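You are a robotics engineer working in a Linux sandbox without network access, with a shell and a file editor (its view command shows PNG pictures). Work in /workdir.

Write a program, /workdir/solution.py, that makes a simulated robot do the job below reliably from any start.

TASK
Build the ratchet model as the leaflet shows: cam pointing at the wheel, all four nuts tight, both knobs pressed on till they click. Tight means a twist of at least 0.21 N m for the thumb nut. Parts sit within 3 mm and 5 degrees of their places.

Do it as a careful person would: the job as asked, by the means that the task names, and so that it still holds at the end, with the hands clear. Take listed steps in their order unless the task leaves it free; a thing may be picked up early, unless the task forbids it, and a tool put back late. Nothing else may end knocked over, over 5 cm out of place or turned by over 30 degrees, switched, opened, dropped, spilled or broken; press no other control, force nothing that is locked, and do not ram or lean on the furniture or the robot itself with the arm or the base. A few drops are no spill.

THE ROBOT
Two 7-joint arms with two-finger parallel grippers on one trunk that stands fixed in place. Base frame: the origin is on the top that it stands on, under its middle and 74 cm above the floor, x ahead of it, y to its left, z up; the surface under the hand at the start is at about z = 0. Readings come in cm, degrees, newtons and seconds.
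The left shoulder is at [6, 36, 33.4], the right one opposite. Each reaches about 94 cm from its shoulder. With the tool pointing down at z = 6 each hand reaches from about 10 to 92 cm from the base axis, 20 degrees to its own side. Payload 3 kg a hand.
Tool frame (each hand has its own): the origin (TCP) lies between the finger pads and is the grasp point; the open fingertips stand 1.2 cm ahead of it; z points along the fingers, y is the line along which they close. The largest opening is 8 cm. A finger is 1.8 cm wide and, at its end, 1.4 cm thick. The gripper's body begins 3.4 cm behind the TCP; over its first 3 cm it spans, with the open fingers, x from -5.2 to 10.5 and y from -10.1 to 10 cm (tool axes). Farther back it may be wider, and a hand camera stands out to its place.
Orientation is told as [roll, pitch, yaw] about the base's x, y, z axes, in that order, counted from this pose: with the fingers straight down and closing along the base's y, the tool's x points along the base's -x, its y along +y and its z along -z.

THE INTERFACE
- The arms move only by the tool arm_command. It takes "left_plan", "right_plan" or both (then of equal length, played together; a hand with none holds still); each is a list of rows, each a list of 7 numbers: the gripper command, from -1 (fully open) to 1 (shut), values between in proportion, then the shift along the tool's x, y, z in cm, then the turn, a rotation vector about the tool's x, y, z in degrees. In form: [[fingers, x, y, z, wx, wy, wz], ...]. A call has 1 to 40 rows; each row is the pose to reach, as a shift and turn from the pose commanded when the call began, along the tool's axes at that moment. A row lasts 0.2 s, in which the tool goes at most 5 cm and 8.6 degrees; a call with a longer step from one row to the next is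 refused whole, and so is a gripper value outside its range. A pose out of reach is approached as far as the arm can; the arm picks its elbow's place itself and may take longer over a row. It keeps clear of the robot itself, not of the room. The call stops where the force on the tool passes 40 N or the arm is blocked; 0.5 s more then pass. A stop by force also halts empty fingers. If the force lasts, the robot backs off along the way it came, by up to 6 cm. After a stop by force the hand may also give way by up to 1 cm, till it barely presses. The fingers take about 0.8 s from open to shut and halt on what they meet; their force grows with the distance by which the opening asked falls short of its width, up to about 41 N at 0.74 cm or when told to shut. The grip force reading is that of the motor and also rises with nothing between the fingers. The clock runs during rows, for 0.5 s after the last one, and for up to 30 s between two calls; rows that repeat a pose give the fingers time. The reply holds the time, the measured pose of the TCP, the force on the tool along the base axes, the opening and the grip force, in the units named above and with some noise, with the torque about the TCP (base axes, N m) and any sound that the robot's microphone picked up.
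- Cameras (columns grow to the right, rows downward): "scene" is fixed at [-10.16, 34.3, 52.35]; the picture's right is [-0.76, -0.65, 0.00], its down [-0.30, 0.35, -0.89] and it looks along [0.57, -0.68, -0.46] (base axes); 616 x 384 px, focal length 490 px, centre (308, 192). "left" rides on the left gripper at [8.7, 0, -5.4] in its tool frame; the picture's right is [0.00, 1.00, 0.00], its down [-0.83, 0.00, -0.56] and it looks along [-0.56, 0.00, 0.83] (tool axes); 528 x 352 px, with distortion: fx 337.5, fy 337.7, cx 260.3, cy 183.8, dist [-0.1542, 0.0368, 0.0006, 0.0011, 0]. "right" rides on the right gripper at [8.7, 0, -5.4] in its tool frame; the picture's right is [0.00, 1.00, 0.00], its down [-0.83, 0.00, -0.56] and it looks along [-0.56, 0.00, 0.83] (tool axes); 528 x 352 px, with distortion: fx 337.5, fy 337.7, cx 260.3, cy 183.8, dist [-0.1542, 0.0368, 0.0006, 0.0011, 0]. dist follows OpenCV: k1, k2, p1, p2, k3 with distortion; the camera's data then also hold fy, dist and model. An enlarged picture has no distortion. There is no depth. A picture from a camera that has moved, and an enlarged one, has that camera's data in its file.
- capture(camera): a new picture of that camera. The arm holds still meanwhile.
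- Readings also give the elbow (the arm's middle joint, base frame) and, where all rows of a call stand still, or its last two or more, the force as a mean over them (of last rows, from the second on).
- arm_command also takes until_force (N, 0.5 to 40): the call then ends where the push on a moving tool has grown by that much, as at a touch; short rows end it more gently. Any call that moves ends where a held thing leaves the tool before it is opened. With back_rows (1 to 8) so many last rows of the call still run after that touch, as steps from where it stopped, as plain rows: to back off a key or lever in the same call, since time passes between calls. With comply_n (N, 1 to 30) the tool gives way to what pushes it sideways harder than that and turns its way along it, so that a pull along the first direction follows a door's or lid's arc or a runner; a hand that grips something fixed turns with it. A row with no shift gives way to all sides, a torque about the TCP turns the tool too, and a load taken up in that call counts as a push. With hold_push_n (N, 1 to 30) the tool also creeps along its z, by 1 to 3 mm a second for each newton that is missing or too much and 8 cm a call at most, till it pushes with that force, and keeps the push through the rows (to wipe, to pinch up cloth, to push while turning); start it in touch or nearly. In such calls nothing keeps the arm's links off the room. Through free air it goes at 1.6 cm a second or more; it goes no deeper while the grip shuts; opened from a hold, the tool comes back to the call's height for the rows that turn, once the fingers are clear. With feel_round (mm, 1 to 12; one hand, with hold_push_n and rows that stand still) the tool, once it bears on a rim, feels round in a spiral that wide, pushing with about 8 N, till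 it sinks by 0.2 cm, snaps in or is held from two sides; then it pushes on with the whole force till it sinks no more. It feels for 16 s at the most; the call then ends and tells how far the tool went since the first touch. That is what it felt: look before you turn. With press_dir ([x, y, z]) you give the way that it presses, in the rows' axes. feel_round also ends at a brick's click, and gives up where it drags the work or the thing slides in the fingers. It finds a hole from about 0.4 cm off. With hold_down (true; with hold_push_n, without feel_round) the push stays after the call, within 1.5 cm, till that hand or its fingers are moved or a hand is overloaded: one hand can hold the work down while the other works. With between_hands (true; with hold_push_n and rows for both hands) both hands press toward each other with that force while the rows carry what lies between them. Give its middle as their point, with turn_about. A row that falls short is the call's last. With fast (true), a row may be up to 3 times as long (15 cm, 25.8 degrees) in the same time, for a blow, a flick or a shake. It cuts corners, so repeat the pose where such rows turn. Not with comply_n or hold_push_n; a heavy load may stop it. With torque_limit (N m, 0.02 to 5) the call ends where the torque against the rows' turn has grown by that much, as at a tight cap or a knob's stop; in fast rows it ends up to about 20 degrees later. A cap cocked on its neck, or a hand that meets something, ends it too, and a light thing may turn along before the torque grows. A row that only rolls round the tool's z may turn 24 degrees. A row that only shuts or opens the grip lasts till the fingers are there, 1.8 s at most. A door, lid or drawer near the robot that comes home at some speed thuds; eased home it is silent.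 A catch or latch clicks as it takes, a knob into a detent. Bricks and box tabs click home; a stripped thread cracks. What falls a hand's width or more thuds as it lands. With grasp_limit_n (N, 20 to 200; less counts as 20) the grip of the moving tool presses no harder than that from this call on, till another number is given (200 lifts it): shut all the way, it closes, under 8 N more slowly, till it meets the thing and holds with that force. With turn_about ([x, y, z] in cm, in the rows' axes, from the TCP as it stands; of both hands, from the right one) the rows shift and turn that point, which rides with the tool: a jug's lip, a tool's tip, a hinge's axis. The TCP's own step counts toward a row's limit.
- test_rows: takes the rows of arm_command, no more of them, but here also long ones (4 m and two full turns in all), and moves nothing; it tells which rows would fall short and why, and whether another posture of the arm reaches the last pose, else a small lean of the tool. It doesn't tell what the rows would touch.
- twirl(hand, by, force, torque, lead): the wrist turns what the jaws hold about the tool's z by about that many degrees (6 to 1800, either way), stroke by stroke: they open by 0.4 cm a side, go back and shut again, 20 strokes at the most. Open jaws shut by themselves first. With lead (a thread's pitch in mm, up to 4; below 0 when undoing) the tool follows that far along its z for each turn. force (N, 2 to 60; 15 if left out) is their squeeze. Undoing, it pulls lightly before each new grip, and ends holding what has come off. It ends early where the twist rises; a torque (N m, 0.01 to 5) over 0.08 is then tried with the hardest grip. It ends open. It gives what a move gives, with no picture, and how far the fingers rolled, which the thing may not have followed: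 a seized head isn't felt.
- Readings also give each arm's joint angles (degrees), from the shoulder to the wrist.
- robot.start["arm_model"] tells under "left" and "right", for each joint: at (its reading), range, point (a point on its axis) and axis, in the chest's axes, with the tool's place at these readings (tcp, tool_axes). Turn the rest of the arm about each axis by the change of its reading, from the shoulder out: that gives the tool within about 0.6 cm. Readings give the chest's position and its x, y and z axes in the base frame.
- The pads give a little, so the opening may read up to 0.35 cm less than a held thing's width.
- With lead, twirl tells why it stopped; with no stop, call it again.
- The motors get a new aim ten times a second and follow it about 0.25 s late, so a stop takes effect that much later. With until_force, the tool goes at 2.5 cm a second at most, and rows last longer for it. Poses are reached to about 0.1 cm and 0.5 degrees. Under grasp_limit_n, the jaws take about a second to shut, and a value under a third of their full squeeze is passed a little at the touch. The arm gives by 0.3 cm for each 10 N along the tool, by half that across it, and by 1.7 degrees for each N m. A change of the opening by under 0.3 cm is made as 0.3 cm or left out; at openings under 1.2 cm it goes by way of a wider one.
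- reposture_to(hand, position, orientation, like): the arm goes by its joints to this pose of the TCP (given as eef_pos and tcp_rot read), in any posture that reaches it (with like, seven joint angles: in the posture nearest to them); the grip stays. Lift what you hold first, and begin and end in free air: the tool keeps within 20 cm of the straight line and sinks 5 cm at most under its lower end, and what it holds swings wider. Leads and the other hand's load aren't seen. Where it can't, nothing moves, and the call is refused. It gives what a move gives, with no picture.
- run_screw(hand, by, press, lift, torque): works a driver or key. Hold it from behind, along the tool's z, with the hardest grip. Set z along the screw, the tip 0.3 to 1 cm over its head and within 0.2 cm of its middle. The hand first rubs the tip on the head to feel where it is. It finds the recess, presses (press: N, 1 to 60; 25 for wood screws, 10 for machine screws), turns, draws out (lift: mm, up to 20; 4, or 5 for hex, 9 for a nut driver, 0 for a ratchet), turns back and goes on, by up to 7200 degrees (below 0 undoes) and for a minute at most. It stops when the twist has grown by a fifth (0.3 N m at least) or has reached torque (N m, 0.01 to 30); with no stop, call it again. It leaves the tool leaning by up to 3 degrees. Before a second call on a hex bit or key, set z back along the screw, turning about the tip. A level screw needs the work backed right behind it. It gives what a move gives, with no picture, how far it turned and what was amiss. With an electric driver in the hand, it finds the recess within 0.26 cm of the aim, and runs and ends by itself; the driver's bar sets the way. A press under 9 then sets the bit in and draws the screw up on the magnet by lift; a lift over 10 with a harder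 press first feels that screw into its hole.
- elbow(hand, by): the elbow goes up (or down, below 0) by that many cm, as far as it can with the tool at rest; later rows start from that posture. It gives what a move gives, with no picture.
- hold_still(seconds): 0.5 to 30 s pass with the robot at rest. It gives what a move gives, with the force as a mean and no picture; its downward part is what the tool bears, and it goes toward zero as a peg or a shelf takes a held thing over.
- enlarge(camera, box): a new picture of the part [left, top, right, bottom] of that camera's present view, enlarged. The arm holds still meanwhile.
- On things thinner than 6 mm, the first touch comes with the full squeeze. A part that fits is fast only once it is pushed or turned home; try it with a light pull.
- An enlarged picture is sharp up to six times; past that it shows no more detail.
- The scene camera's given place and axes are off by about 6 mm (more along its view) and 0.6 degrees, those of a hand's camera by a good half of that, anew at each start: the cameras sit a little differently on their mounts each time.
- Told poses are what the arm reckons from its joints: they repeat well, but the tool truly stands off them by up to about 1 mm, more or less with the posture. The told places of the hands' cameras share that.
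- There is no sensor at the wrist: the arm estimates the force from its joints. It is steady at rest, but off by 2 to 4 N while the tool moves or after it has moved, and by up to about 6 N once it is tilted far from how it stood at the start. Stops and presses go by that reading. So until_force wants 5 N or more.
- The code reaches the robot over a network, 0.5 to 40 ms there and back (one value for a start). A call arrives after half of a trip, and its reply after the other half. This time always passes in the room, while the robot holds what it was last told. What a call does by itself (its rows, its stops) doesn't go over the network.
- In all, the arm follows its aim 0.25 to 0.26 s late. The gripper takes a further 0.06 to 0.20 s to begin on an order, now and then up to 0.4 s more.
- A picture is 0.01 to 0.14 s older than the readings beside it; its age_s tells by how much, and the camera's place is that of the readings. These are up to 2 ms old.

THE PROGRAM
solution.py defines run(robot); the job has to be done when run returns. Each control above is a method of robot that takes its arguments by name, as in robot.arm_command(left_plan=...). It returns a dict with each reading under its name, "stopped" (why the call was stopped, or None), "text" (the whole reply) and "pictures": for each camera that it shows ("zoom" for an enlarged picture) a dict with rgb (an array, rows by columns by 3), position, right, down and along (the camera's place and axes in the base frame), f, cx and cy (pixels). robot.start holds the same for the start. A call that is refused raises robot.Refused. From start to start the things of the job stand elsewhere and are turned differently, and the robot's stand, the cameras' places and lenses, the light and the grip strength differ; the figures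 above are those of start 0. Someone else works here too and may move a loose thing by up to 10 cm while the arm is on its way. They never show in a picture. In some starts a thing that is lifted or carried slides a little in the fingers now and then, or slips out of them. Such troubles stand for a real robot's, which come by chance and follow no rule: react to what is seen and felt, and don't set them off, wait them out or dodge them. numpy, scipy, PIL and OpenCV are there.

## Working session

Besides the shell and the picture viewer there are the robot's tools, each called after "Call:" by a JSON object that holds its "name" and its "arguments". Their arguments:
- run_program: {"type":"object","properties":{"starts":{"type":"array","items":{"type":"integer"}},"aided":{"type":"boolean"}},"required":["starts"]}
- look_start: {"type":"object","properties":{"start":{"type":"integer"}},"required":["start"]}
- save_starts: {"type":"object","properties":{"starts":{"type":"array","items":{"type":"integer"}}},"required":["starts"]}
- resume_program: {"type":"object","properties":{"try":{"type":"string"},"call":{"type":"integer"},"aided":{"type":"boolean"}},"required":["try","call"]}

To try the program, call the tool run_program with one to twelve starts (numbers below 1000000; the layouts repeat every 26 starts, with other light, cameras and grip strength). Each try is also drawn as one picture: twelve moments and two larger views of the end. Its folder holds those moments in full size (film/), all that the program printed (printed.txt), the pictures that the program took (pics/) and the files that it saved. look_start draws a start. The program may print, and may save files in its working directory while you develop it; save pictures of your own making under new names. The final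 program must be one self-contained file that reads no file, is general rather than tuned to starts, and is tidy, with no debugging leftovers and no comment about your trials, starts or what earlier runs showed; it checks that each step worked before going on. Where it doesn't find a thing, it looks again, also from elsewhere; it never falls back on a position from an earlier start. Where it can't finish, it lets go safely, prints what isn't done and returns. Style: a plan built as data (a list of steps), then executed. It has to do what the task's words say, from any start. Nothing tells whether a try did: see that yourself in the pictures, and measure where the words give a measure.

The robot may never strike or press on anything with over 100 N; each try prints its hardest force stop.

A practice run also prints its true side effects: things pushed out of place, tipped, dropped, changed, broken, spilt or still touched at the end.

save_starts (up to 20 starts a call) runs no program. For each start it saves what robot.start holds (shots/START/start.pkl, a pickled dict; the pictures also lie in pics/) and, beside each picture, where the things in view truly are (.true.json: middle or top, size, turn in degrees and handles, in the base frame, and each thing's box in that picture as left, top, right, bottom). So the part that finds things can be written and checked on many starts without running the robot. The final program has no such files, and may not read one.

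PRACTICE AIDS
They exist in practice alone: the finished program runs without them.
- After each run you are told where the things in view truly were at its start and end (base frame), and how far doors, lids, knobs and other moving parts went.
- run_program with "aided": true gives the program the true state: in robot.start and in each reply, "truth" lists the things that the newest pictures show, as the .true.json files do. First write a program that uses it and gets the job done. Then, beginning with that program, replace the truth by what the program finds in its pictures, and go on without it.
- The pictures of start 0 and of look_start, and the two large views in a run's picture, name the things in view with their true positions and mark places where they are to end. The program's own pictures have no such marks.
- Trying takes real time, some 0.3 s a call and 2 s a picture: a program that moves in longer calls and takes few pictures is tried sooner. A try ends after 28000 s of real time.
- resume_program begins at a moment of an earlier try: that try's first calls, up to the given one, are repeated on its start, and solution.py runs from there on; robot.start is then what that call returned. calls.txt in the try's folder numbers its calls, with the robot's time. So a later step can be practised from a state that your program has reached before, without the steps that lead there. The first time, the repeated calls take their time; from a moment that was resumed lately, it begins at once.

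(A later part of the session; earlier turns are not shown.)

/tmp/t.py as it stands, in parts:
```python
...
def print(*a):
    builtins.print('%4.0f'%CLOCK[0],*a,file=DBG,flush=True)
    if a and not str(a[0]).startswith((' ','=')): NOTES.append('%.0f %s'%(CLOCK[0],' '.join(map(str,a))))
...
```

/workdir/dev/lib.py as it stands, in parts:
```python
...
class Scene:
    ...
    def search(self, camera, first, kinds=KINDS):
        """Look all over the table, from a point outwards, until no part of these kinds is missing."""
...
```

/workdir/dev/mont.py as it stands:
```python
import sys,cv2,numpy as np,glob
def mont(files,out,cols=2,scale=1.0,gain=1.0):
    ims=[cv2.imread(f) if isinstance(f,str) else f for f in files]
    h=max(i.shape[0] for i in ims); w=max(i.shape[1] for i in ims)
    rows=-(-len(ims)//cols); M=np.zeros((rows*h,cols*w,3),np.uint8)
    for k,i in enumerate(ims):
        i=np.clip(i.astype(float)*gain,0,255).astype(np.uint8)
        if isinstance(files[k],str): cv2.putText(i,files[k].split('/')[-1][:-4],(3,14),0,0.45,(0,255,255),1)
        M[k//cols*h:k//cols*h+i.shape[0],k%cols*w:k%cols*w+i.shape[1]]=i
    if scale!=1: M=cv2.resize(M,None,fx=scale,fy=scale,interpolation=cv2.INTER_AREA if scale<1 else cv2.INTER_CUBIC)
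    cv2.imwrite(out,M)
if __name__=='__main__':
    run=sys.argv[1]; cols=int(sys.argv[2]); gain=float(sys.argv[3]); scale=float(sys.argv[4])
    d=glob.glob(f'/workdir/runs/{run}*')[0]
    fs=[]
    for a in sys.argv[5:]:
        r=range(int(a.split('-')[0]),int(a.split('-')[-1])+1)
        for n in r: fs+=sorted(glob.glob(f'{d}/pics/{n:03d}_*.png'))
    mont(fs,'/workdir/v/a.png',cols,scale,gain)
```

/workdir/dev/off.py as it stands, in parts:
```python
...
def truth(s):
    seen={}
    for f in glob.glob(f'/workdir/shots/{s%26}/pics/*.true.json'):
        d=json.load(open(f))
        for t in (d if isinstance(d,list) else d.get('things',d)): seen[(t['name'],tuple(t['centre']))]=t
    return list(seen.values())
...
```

```bash
cd /workdir; sed -n 330,560p src/9_job*; cat dev/build.py dev/tail_log.py dev/ed.py dev/off.py
```

```text
        if not thing:
            self.fetch(place)
            arm, thing = self.arm, self.arm.load
            seat, approach = self.bring(place)
            self.lower(place, seat)
            arm.load, thing.seat = None, raised(seat, place.rest)
            arm.failed.clear()
            self.scene.move_base(self.base.frame)
            arm.set_fingers(release_opening(thing.kind))
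            arm.shift((0, 0, approach.lift))
            arm.set_fingers(OPEN)
        try:
            error = self.measure_seated(thing)
        except Astray as trouble:
            trouble.thing.seat = None
            raise
        if DEBUG: print('   placed', error[[0, 1, 2, 5]].round(2))
        if error[2] > 0.4 or (thing.kind.closing and abs(error[5]) > 3.5):
            thing.frame, thing.seat = thing.frame @ screw(error), None
            raise Trouble(f"the {thing.kind.name} does not sit well")

    def mean_twist(self):
        """The twist against the hand as it rolls on in small steps."""
        readings = []
        for _ in range(TEST_ROLL // 3):
            self.arm.roll(3)
            readings.append(self.arm.twist)
        if DEBUG: print('   twists %.3f' % np.mean(readings), np.round(readings, 2))
        return np.mean(readings)

    def tighten(self, place):
        """Screw a nut down stroke by stroke, until it holds against the hardest grip and the fingers slide round it."""
        nut = self.seated(place)
        planner = Planner(self.room, nut)
        options = [(option, arm) for arm in self.arms if (option := planner.sweep(arm))]
        if not options:
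            raise Trouble("there is no room to turn the nut")
        (_, approach, stroke), arm = min(options, key=lambda pair: pair[0][0] + 25 * self.arms.index(pair[1]))
        grip = inverse(nut.frame) @ approach.tool
        self.come_over(arm, approach)
        self.measure_base([arm.camera.wide()])
        if not self.descend(approach, nut.frame @ grip):
            raise Astray(self.base, "is in the hand's way")
        idle = self.mean_twist()
        arm.roll(-TEST_ROLL)
        to_go = (nut.seat[2, 3] - place.seat[2, 3]) / THREAD_LEAD
        while to_go > -1800:
            arm.move(nut.frame @ grip, step=0.3)
            start = arm.joints[6]
            arm.set_fingers(0)
            if abs(arm.width - NUT.width) > 0.4:
                raise Astray(self.base, "has no nut between the fingers")
            if to_go < -OVERTURN and self.mean_twist() - idle > TIGHT_TWIST:
                break
            roll = min(stroke - (arm.joints[6] - start), max(to_go + OVERTURN + 20, 180 if to_go < -OVERTURN else 0))
            arm.roll(roll, 0.1 + np.clip(to_go, 0, roll) * THREAD_LEAD, torque_limit=0.8)
            to_go -= max(arm.joints[6] - start, 20)
            nut.seat = pose(place.seat[:3, 3] + (0, 0, max(to_go, 0) * THREAD_LEAD), nut.seat[:3, :3])
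            self.scene.move_base(self.base.frame)
            if DEBUG: print('   stroke %.0f/%.0f togo %.0f z %.2f' % (arm.joints[6] - start, stroke, to_go, arm.tool[2, 3]), arm.force, arm.twist)
            arm.set_fingers(approach.opening)
            arm.roll(start - arm.joints[6], -0.1)
        else:
            raise Trouble("the nut does not come tight")
        arm.set_fingers(approach.opening)
        arm.shift((0, 0, approach.lift + place.rest))
        arm.set_fingers(OPEN)
        error = self.measure_seated(nut)
        if DEBUG: print('   nut home', error[[0, 1, 2]].round(2))
        if error[2] > 0.3:
            nut.seat = raised(nut.seat, error[2])
            raise Trouble("the nut is not down on the cover")

    def press(self, place):
        """Press a knob down its shaft with shut fingers until it clicks."""
        knob = self.seated(place)
        planner, top = Planner(self.room, knob), pose((0, 0, place.kind.height + FINGERTIP), FINGERS_DOWN)
        tools = [frame @ top for frame in turned_round(place.kind, knob.frame)]
        arm, approach = self.first_approach(planner, tools, 0, 3.0)
        grip = inverse(knob.frame) @ approach.tool
        self.come_over(arm, approach)
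        self.measure_base([arm.camera.wide()])
        arm.move(raised(knob.frame @ grip, 0.5), until_force=10)
        clicked = False
        for force in (28, 33):
            reply = arm.move(raised(knob.frame @ grip, -1.8), step=0.08, until_force=force)
            clicked = "snap" in reply["text"] or "click" in reply["text"]
            if DEBUG: print('   pressed', clicked, arm.force, (arm.tool - knob.frame @ grip)[:3, 3].round(2))
            arm.move(raised(knob.frame @ grip, 0.5))
            if clicked:
                break
        arm.move(raised(knob.frame @ grip, approach.lift))
        if not clicked:
            raise Trouble(f"the {knob.kind.name} did not click")
        knob.seat = pose(place.seat[:3, 3], knob.seat[:3, :3])

    def aim(self, cam_place, knob_place):
        """See that the cam still points at the wheel; if not, turn it back by its knob."""
        cam, knob = self.seated(cam_place), self.seated(knob_place)
        for _ in range(5):
            self.room.update()
            error = self.measure_seated(cam, overhead=True)[5]
            if DEBUG: print('   cam off by %.1f' % error)
            if abs(error) < 2:
                return
            grip, planner = grip_for(knob.kind, 0, 0), Planner(self.room, knob)
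            tools = [frame @ grip for frame in turned_round(knob.kind, knob.frame)]
            arm, approach = self.first_approach(planner, tools, knob.kind.width + 0.8, 4.0,
                                                lambda tool: 0.2 * abs(wrapped(yaw_of(tool) - yaw_of(tools[0]))))
            grip = inverse(knob.frame) @ approach.tool
            self.come_over(arm, approach)
            self.measure_base([arm.camera.wide()])
            if not self.descend(approach, knob.frame @ grip):
                raise Astray(self.base, "is in the hand's way")
            arm.set_fingers(0)
            arm.roll(error)
            arm.set_fingers(approach.opening)
            arm.shift((0, 0, approach.lift))
            arm.set_fingers(OPEN)
        raise Trouble("the cam does not point at the wheel")

    def withdraw(self):
        self.room.update()
        for arm in (self.arm, self.arm.other):
            arm.travel(arm.rest)

    # ------------------------------------------------------------ when something goes wrong

    def back_off(self):
        """Let go of what is not carried, rise from the work, and put any load back where it came from."""
        arm = self.arm
        if not arm.load and arm.fingers == 1 and arm.width > 0.3:
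            arm.set_fingers(arm.width + 0.7)
        with suppress(Trouble):
            lowest = arm.load.frame[2, 3] if arm.load else arm.tool[2, 3] - 2
            if lowest < CARRY_HEIGHT:
                arm.move(raised(arm.tool, CARRY_HEIGHT - lowest))
        return [self.set_down(self.origin)] if arm.load else []

    def recover(self, trouble):
        """Back off and bring what is known of the table up to date."""
        doubted, scene = self.back_off(), self.scene
        if not self.arm.camera.calibrated:
            self.use(self.arms[0])
        if not self.arm.camera.calibrated:
            return
        thing = getattr(trouble, "thing", None)
        self.arm.set_fingers(OPEN)
        if thing and thing.kind is not BASE and thing.seat is None:
            doubted.append(thing)
        else:
            scene.find_base(scene.look_over(self.arm.camera, self.base.frame[:3, 3]))
        for thing in doubted:
            scene.review(self.arm.camera, thing.frame[:3, 3], [thing])
            scene.search(self.arm.camera, thing.frame[:3, 3], [thing.kind])

    def attempt(self, step):
        """Carry out a step, with several tries; returns the last trouble if it could not be done."""
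        trouble = None
        for _ in range(TRIES):
            try:
                if trouble:
                    self.recover(trouble)
                step.action(self, *step.arguments)
                return None
            except Trouble as error:
                print(f"{step.words}: {error}")
                trouble = error
        return trouble


# ---------------------------------------------------------------- the plan

@dataclass
class Step:
    words: str
    action: object
    arguments: tuple = ()


def first(items):
    return next(iter(items), None)


def putting(place, where):
    return Step(f"put the {place.kind.name} {where}", Builder.put, (place,))


STATIONS = [(32, 42, 34, 40), (34, 70, 36, 70), (22, 55, 14, 55), (26, 18, 18, 14), (52, 15, 56, 11)]
STUD_TOP = FACE + 5.7
CAM_PLACE = Place(CAM, upright(*CAM_PIN, FACE), FACE + 2.2)
NUTS = [Place(NUT, upright(*stud, 5.88), STUD_TOP, rest=0.74) for stud in STUDS]
KNOBS = [Place(YELLOW_KNOB, upright(*CAM_PIN, 6.1), FACE + 5.8, rest=0.18),
         Place(PURPLE_KNOB, upright(*MAIN_POST, 6.1), FACE + 6.0, rest=0.18)]
PLAN = [
    Step("find the parts", Builder.survey),
    Step("make room for the works", Builder.make_room, (ROOM_FOR_WORKS,)),
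    putting(Place(BUSH, upright(*MAIN_POST, FACE), FACE + 2.8), "on the main post"),
    putting(Place(WHEEL, upright(*MAIN_POST, FACE + 1.0), FACE + 2.8), "on the bush"),
    putting(Place(GREEN_PAWL, upright(*PAWL_PINS[0], FACE), FACE + 2.2), "on its pin"),
    putting(Place(RED_PAWL, upright(*PAWL_PINS[1], FACE), FACE + 2.2), "on its pin"),
    putting(CAM_PLACE, "between the pawls, pointing at the wheel"),
    putting(Place(BLOCK, upright(1.8, 5.2, FACE), FACE + 1.6), "beside the green pawl"),
    putting(Place(BLOCK, upright(1.8, -5.2, FACE, 180), FACE + 1.6), "beside the red pawl"),
    Step("make room for the spacers", Builder.make_room, (ROOM_FOR_SPACERS,)),
    *(putting(Place(SPACER, upright(*stud, FACE), STUD_TOP), f"on stud {n}") for n, stud in enumerate(STUDS, 1)),
    putting(Place(COVER, upright(0, 0, FACE + 3.8), FACE + 6.0), "on the spacers"),
    Step("make room for the nuts", Builder.make_room, (ROOM_FOR_NUTS,)),
    *(step for n, place in enumerate(NUTS, 1)
      for step in (putting(place, f"on stud {n}"), Step(f"tighten nut {n}", Builder.tighten, (place,)))),
    *(step for place in KNOBS
      for step in (putting(place, "on its shaft"), Step(f"press the {place.kind.name} on", Builder.press, (place,)))),
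    Step("see that the cam points at the wheel", Builder.aim, (CAM_PLACE, KNOBS[0])),
    Step("take the hands clear", Builder.withdraw),
]


def run(robot):
    builder = Builder(robot)
    for number, step in enumerate(PLAN):
        if builder.attempt(step):
            with suppress(Trouble):
                builder.back_off()
                builder.withdraw()
            print("Not done: " + "; ".join(step.words for step in PLAN[number:]) + ".")
            return
    print("The ratchet model is built.")
import sys,glob
# usage: build.py [extra tail file]; without: the final program
src=''.join(open(f).read() for f in sorted(glob.glob('/workdir/src/[0-9]*.py')))
open('/workdir/dev/lib.py','w').write(src+'DEBUG=None\n')
for t in sys.argv[1:]: src+='\n\n'+open(t).read()
open('/workdir/solution.py','w').write(src)
import os,pickle,time,traceback,glob,copy,builtins
np.set_printoptions(suppress=True,precision=2,linewidth=200)
def pack(v):
    return dict(png=cv2.imencode('.jpg',v.rgb,[1,96])[1],tool=v.tool,opening=v.opening,joints=v.joints,other=v.other_joints,focal=v.focal,middle=v.middle,side=v.camera.arm.side,mount=v.camera.mount.copy(),tint=v.camera.tint)
LOG=[]; B=None; CK=[]; CLOCK=[0]; TRUTH=[[]]; DBG=open('dbg.txt','w'); NOTES=[]
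def print(*a):
    builtins.print('%4.0f'%CLOCK[0],*a,file=DBG,flush=True)
    if a and not str(a[0]).startswith((' ','=')): NOTES.append('%.0f %s'%(CLOCK[0],' '.join(map(str,a))))
WORD={'base':'base','bush':'bush','wheel':'wheel','green pawl':'green','red pawl':'red m','cam':'cam','spring block':'block','spacer':'spacer','cover':'model cover','thumb nut':'nut','yellow knob':'yellow k','purple knob':'purple'}
def true_of(kind,frame):
    c=[t for t in TRUTH[0] if WORD[kind.name] in t['name']]
    return min(c,key=lambda t:length(np.array(t['centre'])-frame[:3,3]),default=None)
def DEBUG(tag,views,kind,frame,matches):
    LOG.append(dict(tag=tag,clock=CLOCK[0],views=[pack(v) for v in (views[:1] if tag=='identify' else views)],kind=kind.name,frame=frame,things=[(t.kind.name,t.frame) for t in B.room.things],matches=[(m.kind.name,m.frame,m.support,m.shown,m.score) for m in matches if m],truth=TRUTH[0]))
    m=max(filter(None,matches),key=lambda m:m.score,default=None)
    if not m: return
    t=true_of(m.kind,m.frame)
    print('  ',len(LOG)-1,tag,m.kind.name,np.r_[m.frame[:3,3],yaw_of(m.frame)],'d',np.r_[(m.frame-frame)[:3,3],wrapped(yaw_of(m.frame)-yaw_of(frame))],'%.2f/%.2f'%(m.support,m.shown),'' if not t else 'T %s %s t%s'%(t['centre'],t['yaw'],t.get('tilt')))
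_read=Arm.read
def _r(self,reply):
    CLOCK[0]=reply['clock']
    if reply.get('stopped') and 'as much as was asked' not in reply['stopped']: print('   STOP',reply['stopped'][:110])
    if 'heard' in reply.get('text',''): print('   SOUND',reply['text'].split('heard')[1][:40].split('\n')[0])
    return _read(self,reply)
Arm.read=_r
_cut=Camera.cut
def _k(self,box):
    reply=self.arm.robot.enlarge(camera=self.arm.side,box=[int(e) for e in box]); TRUTH[0]=reply.get('truth',[]); return View(reply['pictures']['zoom'],self)
Camera.cut=_k
_take=Builder.take
def _t(self,w):
    print('  take',w.thing.kind.name,w.arm.side,'lean %.0f lift %.1f cost %.0f/%.0f'%((180-tilt_of(w.take.tool))*np.sign(w.take.tool[2,0]),w.take.lift,w.take.cost,w.put.cost),'ROUGH'*w.rough); _take(self,w)
Builder.take=_t
def state(B):
    return dict(things=[(t.kind.name,t.frame,t.support,t.seat) for t in B.room.things],walls=list(B.room.walls),fixtures=B.room.fixtures,cams=[(a.camera.mount,a.camera.tint,a.camera.calibrated) for a in B.arms],
      data=[{k:v for k,v in a.camera.data.items() if k!='rgb'} for a in B.arms],joints=B.arms[0].joints.copy(),fingers=[a.fingers for a in B.arms],clock=CLOCK[0],arm=B.arms.index(B.arm))
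def checkpoint(i):
    B.arms[0].call('hold_still',seconds=0.55); CK.append(dict(step=i,**state(B))); print('== step',i,PLAN[i].words if i<len(PLAN) else '')
def restore(robot):
    for f in sorted(glob.glob('/workdir/runs/*/ckpt.pkl'))[::-1]:
        if f.split('start')[-1].split('/')[0]!=os.getcwd().split('start')[-1]: continue
        for c in sorted(pickle.load(open(f,'rb')),key=lambda c:abs(c['clock']-robot.start['clock'])):
            if abs(c['clock']-robot.start['clock'])<2+.03*c['clock'] and length(Chain('right').tool(c['joints'])[:3,3]-robot.start['right_eef_pos'])<1.5:
                print('restored',f[14:17],c['step'],c['clock'],robot.start['clock'])
                robot.start['pictures']={s:dict(d,rgb=np.zeros((352,528,3),'u1')) for s,d in zip(('right','left'),c['data'])}
                B=Builder(robot); KN={k.name:k for k in KINDS}; B.arm=B.arms[c['arm']]
                B.room.things=[Thing(KN[n],f,s,seat) for n,f,s,seat in c['things']]; B.room.walls=c['walls']; B.room.fixtures=c['fixtures']
                for a,cam,fi in zip(B.arms,c['cams'],c['fingers']): a.camera.mount,a.camera.tint,a.camera.calibrated=cam; a.fingers=fi
                B.room.update(); return B,c['step']
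    raise SystemExit('no checkpoint %s %s'%(robot.start['clock'],robot.start['right_eef_pos']))
def dump():
    if B.scene.stations: pickle.dump([[pack(v) for v in g] for g in B.scene.stations],open('survey.pkl','wb'))
    pickle.dump(dict(log=LOG,**state(B)),open('log.pkl','wb')); pickle.dump(CK,open('ckpt.pkl','wb'))
def run(robot):
    global B
    t=time.time(); i=0
    if robot.start['clock']>0: B,i=restore(robot)
    else: B=Builder(robot)
    try:
        for i in range(i,min(len(PLAN),int(globals().get('LAST',99)))):
            if i: checkpoint(i)
            if B.attempt(PLAN[i]): print('GAVE UP',i); break
            if i==0 and B.scene.missing(): print('missing',[k.name for k in B.scene.missing()])
        else: print('DONE')
    except Exception: print(traceback.format_exc()[-420:])
    print('real %.0fs'%(time.time()-t)); dump(); builtins.print(' | '.join(NOTES)[-900:])
def sub(f,a,b,n=1):
    f='/workdir/'+f; s=open(f).read(); assert s.count(a)>=1,(f,a); assert n==0 or s.count(a)==n,(f,a,s.count(a)); open(f,'w').write(s.replace(a,b))
def between(f,a,b,new):
    f='/workdir/'+f; s=open(f).read(); assert s.count(a)==1,(f,a,s.count(a)); i=s.index(a); j=s.index(b,i) if b else len(s); open(f,'w').write(s[:i]+new+s[j:])
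import os,sys,time,pickle,glob,json,re; sys.path.insert(0,'/workdir/dev')
from lib import *
from mont import mont
np.set_printoptions(precision=2,suppress=True,linewidth=170)
class Obj: pass
def world(s):
    r=Obj(); r.start=pickle.load(open(f'/workdir/shots/{s%26}/start.pkl','rb')); r.Refused=RuntimeError
    room=Room(); R=Arm(r,'right',room); L=Arm(r,'left',room); R.other,L.other=L,R
    return room,{'right':Camera(R),'left':Camera(L)}
def unpack(d,cams):
    v=View.__new__(View); v.camera=cams[d['side']]; v.tool=d['tool']; v.opening=d['opening']; v.joints=d['joints']; v.other_joints=d['other']
    v.rgb=cv2.imdecode(d['png'],1); v.size=np.array(v.rgb.shape[1::-1]); v.focal=d['focal']; v.middle=d['middle']
    return v
def survey(s):
    f=sorted(glob.glob(f'/workdir/runs/*_start{s}/survey.pkl'))[-1]
    room,cams=world(s)
    return room,cams,[[unpack(d,cams) for d in g] for g in pickle.load(open(f,'rb'))]
def bgr(v,gain=1): return np.clip(v.rgb[:,:,::-1]*float(gain),0,255).astype('u1').copy()
def truth(s):
    seen={}
    for f in glob.glob(f'/workdir/shots/{s%26}/pics/*.true.json'):
        d=json.load(open(f))
        for t in (d if isinstance(d,list) else d.get('things',d)): seen[(t['name'],tuple(t['centre']))]=t
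    return list(seen.values())
def overlay(v,kind,frame,others=(),gain=1.3,k=1,reach=0.1):
    im=bgr(v,gain)
    if k!=1: im=cv2.resize(im,None,fx=k,fy=k,interpolation=cv2.INTER_CUBIC)
    e=find_edges(v,kind,frame,others,reach)
    if len(e.points)==0: return im
    ok=e.strong&(np.abs(e.misses(frame))<np.hypot(.05,1.2*e.scales))
    for (u,w),o in zip((v.project(carry(frame,e.points))+.5)*k-.5,ok): cv2.circle(im,(int(round(u)),int(round(w))),1,(0,255,0) if o else (0,0,255),-1)
    return im
KN={k.name:k for k in KINDS}
def lastrun(s): return sorted(glob.glob(f'/workdir/runs/*_start{s}'))[-1]
def mapimg(s,D):
    room,cams,G=survey(s); top=0;n=0
    for g in G:
        a,seen=flatten(g,lambda v:v.smooth,MAP); top=top+a*seen[...,None]; n=n+seen
    im=np.clip(top/np.maximum(n,1)[...,None]*1.3,0,255)[...,::-1].astype('u1').copy()
    f=D['fixtures']>0; im[f]=im[f]*0.6+np.array([0,0,90])
    for nrm,o in D['walls']: im[np.abs(MAP[...,:2]@nrm-o)<.2]=(0,255,255)
    for name,fr,*_ in D["things"]:
        for p in KN[name].prisms:
            cv2.polylines(im,[np.int32(cell_of(carry(fr,p.corners([0])))[:,::-1]*16)],True,(255,255,0),1,shift=4)
    return im[::-1,::-1].copy()
def loadlog(s):
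    D=pickle.load(open((s if isinstance(s,str) else lastrun(s))+'/log.pkl','rb')); return D
def logviews(l,s=0):
    room,cams=world(s); vs=[unpack(d,cams) for d in l['views']]
    vs[0].camera.mount=l['views'][0]['mount'].copy(); vs[0].camera.tint=l['views'][0]['tint']; return vs
def logover(l,i=-1,gain=1.3):
    vs=logviews(l); m=max(l['matches'],key=lambda m:m[4]) if l['matches'] else (l['kind'],l['frame'],0,0)
    oth=[Thing(KN[n],f) for n,f in l['things'] if not (n==m[0] and apart(f,m[1])<1.5)]
    im=overlay(vs[i],KN[m[0]],m[1],oth,gain); cv2.putText(im,'%s %s %.2f'%(l['tag'],m[0],m[2]),(3,14),0,.5,(0,255,255),1); return im
def builder(run,step=None):
    d=rundir(run); s=int(d.split('start')[-1])
    c=loadlog(d) if step is None else [c for c in pickle.load(open(d+'/ckpt.pkl','rb')) if c['step']==step][0]
    r=Obj(); r.start=pickle.load(open(f'/workdir/shots/{s%26}/start.pkl','rb')); r.Refused=RuntimeError
    B=Builder(r); B.room.things=[Thing(KN[n],f,s,seat) for n,f,s,seat in c['things']]; B.room.walls=c['walls']; B.room.fixtures=c['fixtures']
    for a in B.arms: a.joints=a.rest.copy()
    B.room.update(); return B
def rundir(run): return '/workdir/runs/'+run if os.path.isdir('/workdir/runs/'+run) else sorted(glob.glob('/workdir/runs/%s*'%run))[-1]
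```

```bash
cd /workdir; cat dev/guard.py dev/terms.py dev/tail_p.py; ls dev runs | head -150; cat dev/study.py dev/lg.py
```

```text
from terms import *
O=[]
for s in (0,4,1): O+=pickle.load(open('/workdir/runs/054_start%d/guard.pkl'%s,'rb'))
O=[o for o in O if 'rows' in o]
room,cams=world(0); arm=cams['right'].arm; room.fixtures*=0; room.update(); room.walls=[(np.array([0,1.]),-200)]
QB=[];R=[]
for o in O:
    m=re.search(r'\(row (\d+): ([^;]*); short by ([\d.]+)',o['rows'])
    if m and 'body' in m[2]:
        d=int(m[1])*.5-float(m[3]); p,ok=arm.chain.follow(o['q0'][None],o['way']*max(d,.01)); QB.append(p[-1,0])
    r=o['res']
    if len(r)>1 and r[-1][1]!='ok': R.append((r[-2][0],r[-1][0]))
QB=np.array(QB); R=np.array(R)
def pairs(Q):
    C=arm.chain.balls(Q); a=np.flatnonzero(BALL_LINK>=5); b=np.flatnonzero(BALL_LINK<3)
    G=length(C[:,a,None]-C[:,None,b])-BALLS[a,3,None]-BALLS[b,3]
    G[:,(BALL_LINK[a]==5)&(BALLS[a,2]<-10)]=99
    k=G.reshape(len(Q),-1).argmin(1); return G.reshape(len(Q),-1).min(1),a[k//len(b)],b[k%len(b)]
if __name__=='__main__':
  for name,Q in (('rows',QB),('rep',R.mean(1))):
    g,a,b=pairs(Q); print(name,len(Q))
    for i in sorted(set(zip(a,b))):
        s=(a==i[0])&(b==i[1])
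        if s.sum()>3: print('  ',BALL_LINK[i[0]],BALLS[i[0]],BALL_LINK[i[1]],BALLS[i[1]],s.sum(),np.percentile(g[s],[0,25,50,75,100]).round(1))
from off import *
N='table wall mast other outer body fore'.split()
def terms(arm,q,working=True):
    keep=np.min; got=[]
    def spy(a,*k,**kw):
        if isinstance(a,list) and len(a)==7: got.append(np.array(a))
        return keep(a,*k,**kw)
    np.min=spy
    try: arm.gap(q,working=working,other=arm.other.rest)
    finally: np.min=keep
    return got[-1]
def say(arm,q): 
    t=terms(arm,q[None])[:,0]; return '%s %s %s'%(q.round().astype(int),arm.chain.tool(q)[:3,3].round(1),' '.join('%s %.1f'%(n,v) for n,v in zip(N,t) if v<5))
def run(robot):
    global B
    B=Builder(robot); B.clear_up(); arm=B.arms[0]; P=builtins.print; s=int(os.getcwd().split('start')[-1])
    c=pickle.load(open('/workdir/v/map%d.pkl'%s,'rb')); B.room.things=[Thing({k.name:k for k in KINDS}[n],f,su) for n,f,su,_ in c['things']]; B.room.walls=c['walls']; B.room.fixtures=c['fixtures']; B.room.update()
    rng=np.random.default_rng(s); OUT=[]; t0=time.time()
    def rep(q):
        T=arm.chain.tool(q); ang=Rotation.from_matrix(T[:3,:3]@FINGERS_DOWN).as_euler('xyz',degrees=True)
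        try: r=arm.call('reposture_to',hand='right',position=T[:3,3].tolist(),orientation=ang.tolist(),like=((q-arm.chain.zeros)*arm.chain.signs).tolist()); return 'ok' if not r['stopped'] else r['stopped']
        except Refusal as e: return str(e)
    while time.time()-t0<420:
        a=rng.uniform(-75,80); out=turn('z',a)[:,0]; r=rng.uniform(9,17)
        tool=upright(*(np.array([6,-36,0])+r*out)[:2],rng.uniform(8.5,14),rng.uniform(0,360))@pose(axes=turn('y',rng.choice([0,0,12,-12,24,-22,36,-30,45]))@FINGERS_DOWN)
        safe=pose(9*out)@tool; Q=arm.chain.postures(safe)
        if not len(Q): continue
        Q=Q[arm.gap(Q)>2.6]
        if not len(Q): continue
        path,ok=arm.chain.follow(Q,-9*out)
        if not ok.any(): continue
        path=path[:,ok]; g=arm.gap(path[-1],working=True); k=np.flatnonzero((g<0.5))
        if not len(k): continue
        k=k[np.argmin(arm.awkwardness(path[0,k],4+0*k)+rng.uniform(0,15,len(k)))]; path=path[:,k]
        if (arm.room.to_walls(arm.chain.balls(path))-BALLS[:,3]).min()<1: continue
        try: arm.travel(path[0])
        except Trouble as e: OUT.append(dict(travel=str(e),q=path[0])); continue
        q0=arm.joints.copy(); d=arm.tool[:3,:3].T@-out
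        t=robot.test_rows(right_plan=[[-1,*(d*.5*i),0,0,0] for i in range(1,23)])['text']
        res=[]
        for q in path[1:]:
            if arm.gap(q[None],working=True)[0]>4: continue
            w=rep(q); res.append((q,w,arm.joints.copy()))
            if w!='ok': break
        OUT.append(dict(q0=q0,way=-out,rows=t,res=res))
        if len(res)>1: rep(path[0])
    pickle.dump(OUT,open('guard.pkl','wb')); P(len(OUT))
dev:
build.py
cal007.npy
ck.py
e1.py
ed.py
fit0.py
guard.py
haul.py
kin.py
lg.py
lib.py
lo.py
maps.py
mont.py
off.py
old_job.py
orc.py
probe_lib.py
ref.py
shape.py
study.py
t.py
t2.py
t3.py
t_cal.py
t_fk.py
t_kin.py
tail_a.py
tail_log.py
tail_p.py
tail_survey.py
terms.py
why.py

runs:
002_start1
004_start0
005_start0
006_start7
007_start7
008_start7
009_start7
010_start18
010_start2
010_start7
011_start0
011_start5
012_start0
012_start2
012_start5
013_start7
014_start7
015_start0
016_start0
017_start7
018_start7
019_start7
020_start7
021_start7
022_start7
023_start7
024_start7
025_start7
026_start7
027_start7
028_start7
029_start7
030_start7
031_start7
032_start7
033_start7
034_start7
035_start7
036_start7
037_start7
038_start7
039_start0
039_start1
039_start10
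039_start11
039_start2
039_start3
039_start4
039_start5
039_start6
039_start7
039_start8
039_start9
040_start12
040_start13
040_start14
040_start15
040_start16
040_start17
040_start18
040_start19
040_start20
040_start21
040_start22
040_start23
041_start24
041_start25
042_start4
043_start7
044_start7
045_start7
046_start7
047_start22
048_start22
049_start22
050_start22
050_start4
050_start7
051_start4
052_start22
053_start0
053_start1
053_start10
053_start11
053_start2
053_start22
053_start3
053_start4
053_start5
053_start6
053_start8
053_start9
054_start0
054_start1
054_start4
from off import *
import lib,os
if 'G' in os.environ: lib.BODY_GUARD=float(os.environ['G'])
EXTRA={0:[('cover',42.5,-17,-90)],10:[('cover',42.5,13,-90)],6:[('red pawl',18.8,-69.0,82)],11:[('cam',14.9,14.8,-45)],12:[('cam',28.8,5.2,-55)],14:[('spring block',14.3,-47.6,143)],20:[('spring block',24.95,-80.9,-43)]}
def setup(s):
    c=pickle.load(open(f'/workdir/v/map{s}.pkl','rb'))
    r=Obj(); r.start=pickle.load(open(f'/workdir/shots/{s%26}/start.pkl','rb')); r.Refused=RuntimeError
    B=Builder(r); B.room.things=[Thing(KN[n],f,su) for n,f,su,_ in c['things']]; B.room.walls=c['walls']; B.room.fixtures=c['fixtures']
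    for n,x,y,a in EXTRA.get(s,[]):
        if KN[n] in B.scene.missing(): B.room.things.append(Thing(KN[n],upright(x,y,0,a)))
    for a in B.arms: a.joints=a.rest.copy()
    B.room.update(); return B
def tag(w): 
    l=180-tilt_of(w.take.tool); l*=-np.sign(w.take.tool[2,0]) if 0 else np.sign(w.take.tool[2,0]+1e-9)
    return '%s%.0f%s'%(w.arm.side[0],l,'~'*w.rough+'_'*(w.take.lift<5))
def study(s):
    B=setup(s); out=[]; t0=time.time()
    for i,step in enumerate(PLAN):
        t=[t for t in B.scene.things(step.kind) if t.seat is None][0]; goal=B.base.frame@step.seat
        pl=Planner(B.room,t); leans=(0,) if step.kind is NUT else LEANS
        w=next(pl.ways(B.arms,t.frame,[goal],leans),None); n=step.kind.name[:3]
        if w is None:
            w=next(pl.relays(B.arms,goal,leans),None)
            if w: out.append('%s>%s'%(n,tag(w)))
            else:
                put=any(any(pl.puts(a,grip_for(t.kind,y,l),[goal])) for a in B.arms for l in leans for y in t.kind.closing or (0,))
                out.append('!%d%s%s'%(i,n,' take%s'%t.frame[:2,3].round(0) if put else ' put'))
        elif 180-tilt_of(w.take.tool)>13 or w.arm.side=='left' or w.take.lift<5: out.append('%s:%s'%(n,tag(w)))
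        t.seat=step.seat; t.frame=goal
    return '%d (%.0fs) '%(s,time.time()-t0)+' '.join(sorted(out,key=lambda o:o[0]=='!'))
if __name__=='__main__':
    from multiprocessing import Pool
    for l in Pool(2).imap(study,[int(a) for a in sys.argv[1:]] or range(26)): print(l,flush=True)
# lg.py RUN:index[:view] ... : montage of logged views
from off import *
ims=[]
for a in sys.argv[1:]:
    r,i,*v=a.split(':'); r=r.replace('.','_start'); ims.append(cv2.resize(logover(loadlog(rundir(r))['log'][int(i)],int(v[0]) if v else -1),(450,300),interpolation=cv2.INTER_AREA))
c=min(3,len(ims)) if len(ims)!=4 else 2
while len(ims)%c: ims.append(ims[0]*0)
cv2.imwrite('/workdir/v/a.png',np.vstack([np.hstack(ims[i:i+c]) for i in range(0,len(ims),c)]))
```

```bash
cd /workdir; for d in runs/053*; do echo $d; cat $d/printed.txt | tail -c 700; echo; done | cut -c1-700; sed -n 1,12p runs/053*start4/calls.txt | cut -c1-200
```

```text
runs/053_start0
113 put the bush on the main post: reposture_to was refused: it found no way there; nothing moved | 132 put the bush on the main post: reposture_to was refused: it found no way there; nothing moved | 148 put the bush on the main post: reposture_to was refused: it found no way there; nothing moved | 167 put the bush on the main post: reposture_to was refused: it found no way there; nothing moved | 185 put the bush on the main post: reposture_to was refused: it found no way there; nothing moved | 201 put the bush on the main post: reposture_to was refused: it found no way there; nothing moved | 201 GAVE UP 2 | 201 real 191s

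runs/053_start1
232 put the bush on the main post: the bush is not between the fingers | 291 put the wheel on the bush: the right hand fell short | 310 put the wheel on the bush: the right hand fell short | 328 put the wheel on the bush: the right hand fell short | 347 put the wheel on the bush: the right hand fell short | 366 put the wheel on the bush: the right hand fell short | 384 put the wheel on the bush: the right hand fell short | 384 GAVE UP 3 | 384 real 253s

runs/053_start10
the spring block beside the green pawl: reposture_to was refused: it found no way there; nothing moved | 348 put the spring block beside the green pawl: reposture_to was refused: it found no way there; nothing moved | 381 put the spring block beside the green pawl: reposture_to was refused: it found no way there; nothing moved | 416 put the spring block beside the green pawl: reposture_to was refused: it found no way there; nothing moved | 448 put the spring block beside the green pawl: reposture_to was refused: it found no way there; nothing moved | 480 put the spring block beside the green pawl: reposture_to was refused: it found no way there; nothing moved | 480 GAVE UP 7 | 480 real 407s

runs/053_start11
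99 put the bush on the main post: reposture_to was refused: it found no way there; nothing moved | 117 put the bush on the main post: reposture_to was refused: it found no way there; nothing moved | 138 put the bush on the main post: reposture_to was refused: it found no way there; nothing moved | 156 put the bush on the main post: reposture_to was refused: it found no way there; nothing moved | 175 put the bush on the main post: reposture_to was refused: it found no way there; nothing moved | 190 put the bush on the main post: reposture_to was refused: it found no way there; nothing moved | 190 GAVE UP 2 | 190 real 182s

runs/053_start2
546 put the spacer on stud 1: the spacer is not where it was | 681 put the spacer on stud 4: no free path | 700 put the spacer on stud 4: no free path | 714 put the spacer on stud 4: no free path | 730 put the spacer on stud 4: no free path | 745 put the spacer on stud 4: no free path | 760 put the spacer on stud 4: no free path | 760 GAVE UP 13 | 760 real 530s

runs/053_start22
1330 see that the cam points at the wheel: the cam is not in its place | 1336 see that the cam points at the wheel: the cam is not in its place | 1343 see that the cam points at the wheel: the cam is not in its place | 1350 see that the cam points at the wheel: the cam is not in its place | 1356 see that the cam points at the wheel: the cam is not in its place | 1362 see that the cam points at the wheel: the cam is not in its place | 1362 GAVE UP 28 | 1362 real 959s

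runs/053_start3
156 put the green pawl on its pin: reposture_to was refused: it found no way there; nothing moved | 174 put the green pawl on its pin: reposture_to was refused: it found no way there; nothing moved | 192 put the green pawl on its pin: reposture_to was refused: it found no way there; nothing moved | 210 put the green pawl on its pin: reposture_to was refused: it found no way there; nothing moved | 228 put the green pawl on its pin: reposture_to was refused: it found no way there; nothing moved | 247 put the green pawl on its pin: reposture_to was refused: it found no way there; nothing moved | 247 GAVE UP 4 | 247 real 198s

runs/053_start4
565 put the thumb nut on stud 1: the thumb nut slipped out of the fingers | 759 put the thumb nut on stud 2: the thumb nut is not between the fingers | 1391 see that the cam points at the wheel: the cam is not in its place | 1398 see that the cam points at the wheel: the cam is not in its place | 1405 see that the cam points at the wheel: the cam is not in its place | 1411 see that the cam points at the wheel: the cam is not in its place | 1418 see that the cam points at the wheel: the cam is not in its place | 1424 see that the cam points at the wheel: the cam is not in its place | 1424 GAVE UP 28 | 1424 real 984s

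runs/053_start5
182 put the wheel on the bush: the wheel is not where it was | 194 put the wheel on the bush: the wheel is not where it was | 523 put the spacer on stud 1: the right hand fell short | 546 put the spacer on stud 1: the right hand fell short | 565 put the spacer on stud 1: reposture_to was refused: it found no way there; nothing moved | 584 put the spacer on stud 1: reposture_to was refused: it found no way there; nothing moved | 601 put the spacer on stud 1: reposture_to was refused: it found no way there; nothing moved | 620 put the spacer on stud 1: reposture_to was refused: it found no way there; nothing moved | 620 GAVE UP 10 | 620 real 394s

runs/053_start6
s | 691 put the spring block beside the red pawl: reposture_to was refused: it found no way there; nothing moved | 714 put the spring block beside the red pawl: reposture_to was refused: it found no way there; nothing moved | 734 put the spring block beside the red pawl: reposture_to was refused: it found no way there; nothing moved | 756 put the spring block beside the red pawl: reposture_to was refused: it found no way there; nothing moved | 777 put the spring block beside the red pawl: reposture_to was refused: it found no way there; nothing moved | 797 put the spring block beside the red pawl: reposture_to was refused: it found no way there; nothing moved | 797 GAVE UP 8 | 797 real 602s

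runs/053_start8
356 put the spacer on stud 1: the spacer slipped out of the fingers | 796 put the spacer on stud 4: no spacer was found | 855 put the spacer on stud 4: no spacer was found | 912 put the spacer on stud 4: no spacer was found | 969 put the spacer on stud 4: no spacer was found | 1028 put the spacer on stud 4: no spacer was found | 1087 put the spacer on stud 4: no spacer was found | 1087 GAVE UP 13 | 1087 real 737s

runs/053_start9
308 put the cam between the pawls, pointing at the wheel: the cam slipped out of the fingers | 433 put the cam between the pawls, pointing at the wheel: no cam was found | 498 put the cam between the pawls, pointing at the wheel: no cam was found | 562 put the cam between the pawls, pointing at the wheel: no cam was found | 627 put the cam between the pawls, pointing at the wheel: no cam was found | 692 put the cam between the pawls, pointing at the wheel: no cam was found | 692 GAVE UP 6 | 692 real 532s

1 1.6 s arm_command
2 3.3 s reposture_to
3 5.3 s reposture_to
4 7.6 s reposture_to
5 10.7 s arm_command
6 12.7 s reposture_to
7 14.6 s reposture_to
8 16.3 s reposture_to
9 17.3 s hold_still
10 17.4 s enlarge
11 17.4 s enlarge
12 17.4 s enlarge
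```

```bash
cd /workdir/dev; export OMP_NUM_THREADS=1 OPENBLAS_NUM_THREADS=1; python3 - <<'E'
from off import *
for s in range(26):
    T=truth(s); print(s,[(t['name'][:14],t['centre'][2]) for t in T if any(w in t['name'] for w in ('base','bush','wheel'))][:3],end=' | ')
    d=glob.glob('/workdir/runs/053_start%d/dbg.txt'%s)
    print([re.search(r'\[(.*?)\]',l)[1].split()[2] for l in open(d[0]) if 'calibrate' in l] if d else '')
E
ls ../runs/053_start8/pics | wc -l; grep -n -B3 -A12 slipped ../runs/053_start8/dbg.txt | cut -c1-170;  grep -n -B3 -A8 slipped ../runs/053_start9/dbg.txt | cut -c1-170
```

```text
0 [('ratchet model ', 3.7), ('wide bronze bu', 0.5), ('toothed ratche', 2.5)] | ['0.16']
1 [('ratchet model ', 3.7), ('wide bronze bu', 0.5), ('toothed ratche', 2.5)] | ['0.3', '0.3']
2 [('ratchet model ', 3.7), ('wide bronze bu', 0.5), ('toothed ratche', 2.5)] | ['0.28', '0.27']
3 [('ratchet model ', 3.7), ('wide bronze bu', 0.5), ('toothed ratche', 2.5)] | ['0.22']
4 [('ratchet model ', 3.7), ('wide bronze bu', 0.5), ('toothed ratche', 2.5)] | ['-0.06']
5 [('ratchet model ', 3.7), ('wide bronze bu', 0.5), ('toothed ratche', 2.5)] | ['0.3', '0.32']
6 [('ratchet model ', 3.7), ('wide bronze bu', 0.5), ('toothed ratche', 2.5)] | ['0.58']
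7 [('ratchet model ', 3.7), ('wide bronze bu', 0.5), ('toothed ratche', 2.5)] | 
8 [('ratchet model ', 3.7), ('toothed ratche', 2.5)] | ['0.18']
9 [('ratchet model ', 3.7), ('wide bronze bu', 0.5), ('toothed ratche', 2.5)] | ['-0.03', '-0.03']
10 [('ratchet model ', 3.7), ('wide bronze bu', 0.5), ('toothed ratche', 2.5)] | ['0.19']
11 [('ratchet model ', 3.7), ('wide bronze bu', 0.5), ('toothed ratche', 2.5)] | ['0.44']
12 [('ratchet model ', 3.7), ('wide bronze bu', 0.5), ('toothed ratche', 2.5)] | 
13 [('ratchet model ', 3.7), ('wide bronze bu', 0.5), ('toothed ratche', 2.5)] | 
14 [('ratchet model ', 3.7), ('wide bronze bu', 0.5), ('toothed ratche', 2.5)] | 
15 [('ratchet model ', 3.7), ('wide bronze bu', 0.5), ('toothed ratche', 2.5)] | 
16 [('ratchet model ', 3.7), ('wide bronze bu', 0.5), ('toothed ratche', 2.5)] | 
17 [('ratchet model ', 3.7), ('wide bronze bu', 0.5), ('toothed ratche', 2.5)] | 
18 [('ratchet model ', 3.7), ('wide bronze bu', 0.5), ('toothed ratche', 2.5)] | 
19 [('ratchet model ', 3.7), ('wide bronze bu', 0.5), ('toothed ratche', 2.5)] | 
20 [('ratchet model ', 3.7), ('wide bronze bu', 0.5), ('toothed ratche', 2.5)] | 
21 [('ratchet model ', 3.7), ('wide bronze bu', 0.5), ('toothed ratche', 2.5)] | 
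22 [('ratchet model ', 3.7), ('wide bronze bu', 0.5), ('toothed ratche', 2.5)] | ['0.2']
23 [('ratchet model ', 3.7), ('wide bronze bu', 0.5), ('toothed ratche', 2.5)] | 
24 [('ratchet model ', 3.7), ('wide bronze bu', 0.5), ('toothed ratche', 2.5)] | 
25 [('ratchet model ', 3.7), ('wide bronze bu', 0.5), ('toothed ratche', 2.5)] | 
1632
123- 356    SOUND : thud
124- 356    STOP stopped (right hand): the held thing left the tool; the commanded pose is now the measured one
125- 356    SOUND : thud
126: 356 put the spacer on stud 1: the spacer slipped out of the fingers
127- 378    85 identify spacer [  5.93 -27.8   -0.     3.97] d [ 0.01 -0.01 -0.    3.97] 0.40/1.00 T [37.1, -23.8, 0.9] -28.0 t90
128- 433    93 identify spacer [  6.28 -27.74  -0.    -2.06] d [ 0.36  0.08 -0.   -2.06] 0.37/1.00 T [37.1, -23.8, 0.9] -28.0 t90
129- 475   take spacer right lean 0 lift 10.5 cost 21/13 
130- 486    97 hover spacer [ 48.01 -43.66   0.04 -22.48] d [ -0.2   -0.08   0.04 -18.08] 0.92/0.96 T [48.0, -43.5, 1.9] -60.0 t0
131- 491    98 grasp spacer [ 47.96 -43.38   0.08  -6.23] d [-0.05  0.28  0.04 -1.83] 0.64/0.85 T [48.0, -43.5, 1.9] -60.0 t0
132- 494    width 1.72 41.2
133- 502    99 hold spacer [  39.41  -18.39   10.45 -161.22] d [ 0.03  0.   -0.01 -0.02] 0.98/0.60 T [39.4, -18.3, 12.2] 143.0 t0
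134- 502    100 base base [ 32.88  -9.85   0.19 -86.34] d [ 0.06 -0.01 -0.02  0.02] 1.00/0.64 T [32.9, -9.8, 3.7] -86.0 t0
135- 504    101 hold spacer [  39.4   -18.5     8.19 -161.74] d [-0.01  0.01 -0.01 -0.02] 0.99/0.60 T [39.4, -18.4, 9.9] 143.0 t0
136- 504    102 base base [ 32.88  -9.85   0.2  -86.32] d [ 0.   -0.    0.01  0.02] 0.96/0.70 T [32.9, -9.8, 3.7] -86.0 t0
137- 510    down -0.01 [ 0.4 -1.   0.9]
138- 515    103 base base [ 32.89  -9.83   0.21 -86.34] d [ 0.01  0.02  0.01 -0.02] 1.00/0.78 T [32.9, -9.8, 3.7] -86.0 t0
90- 308    SOUND : thud
91- 308    STOP stopped (right hand): the held thing left the tool; the commanded pose is now the measured one
92- 308    SOUND : thud
93: 308 put the cam between the pawls, pointing at the wheel: the cam slipped out of the fingers
94- 312    63 identify yellow knob [27.06  8.75  0.   -1.6 ] d [ -0.01   0.01   0.   -61.6 ] 0.32/0.75 
95- 318    64 identify yellow knob [26.49  9.05  0.   -0.09] d [  0.07   1.1    0.   119.91] 0.33/1.00 
96- 322    65 identify cam [27.01  8.24  0.   16.05] d [-0.11 -0.26  0.   -3.95] 0.34/1.00 T [28.2, 7.3, 1.1] 53.0 t90
97- 325    66 identify cam [25.94  8.68  0.   94.4 ] d [-0.85 -0.17  0.   14.4 ] 0.25/1.00 T [28.2, 7.3, 1.1] 53.0 t90
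98- 328    67 identify yellow knob [26.55  8.33 -0.    7.05] d [ -0.51  -0.38  -0.   -52.95] 0.34/1.00 
99- 336    68 identify cam [26.58  8.6   0.   62.84] d [  0.2   -0.66   0.   -17.16] 0.17/0.68 T [28.2, 7.3, 1.1] 53.0 t90
100- 336    69 identify cam [26.5   8.35 -0.   67.4 ] d [ -0.27   1.09  -0.   127.4 ] 0.20/0.69 T [28.2, 7.3, 1.1] 53.0 t90
101- 343    70 identify yellow knob [26.92  8.78  0.    0.63] d [   0.47   -0.26    0.   -179.37] 0.54/0.44 
```

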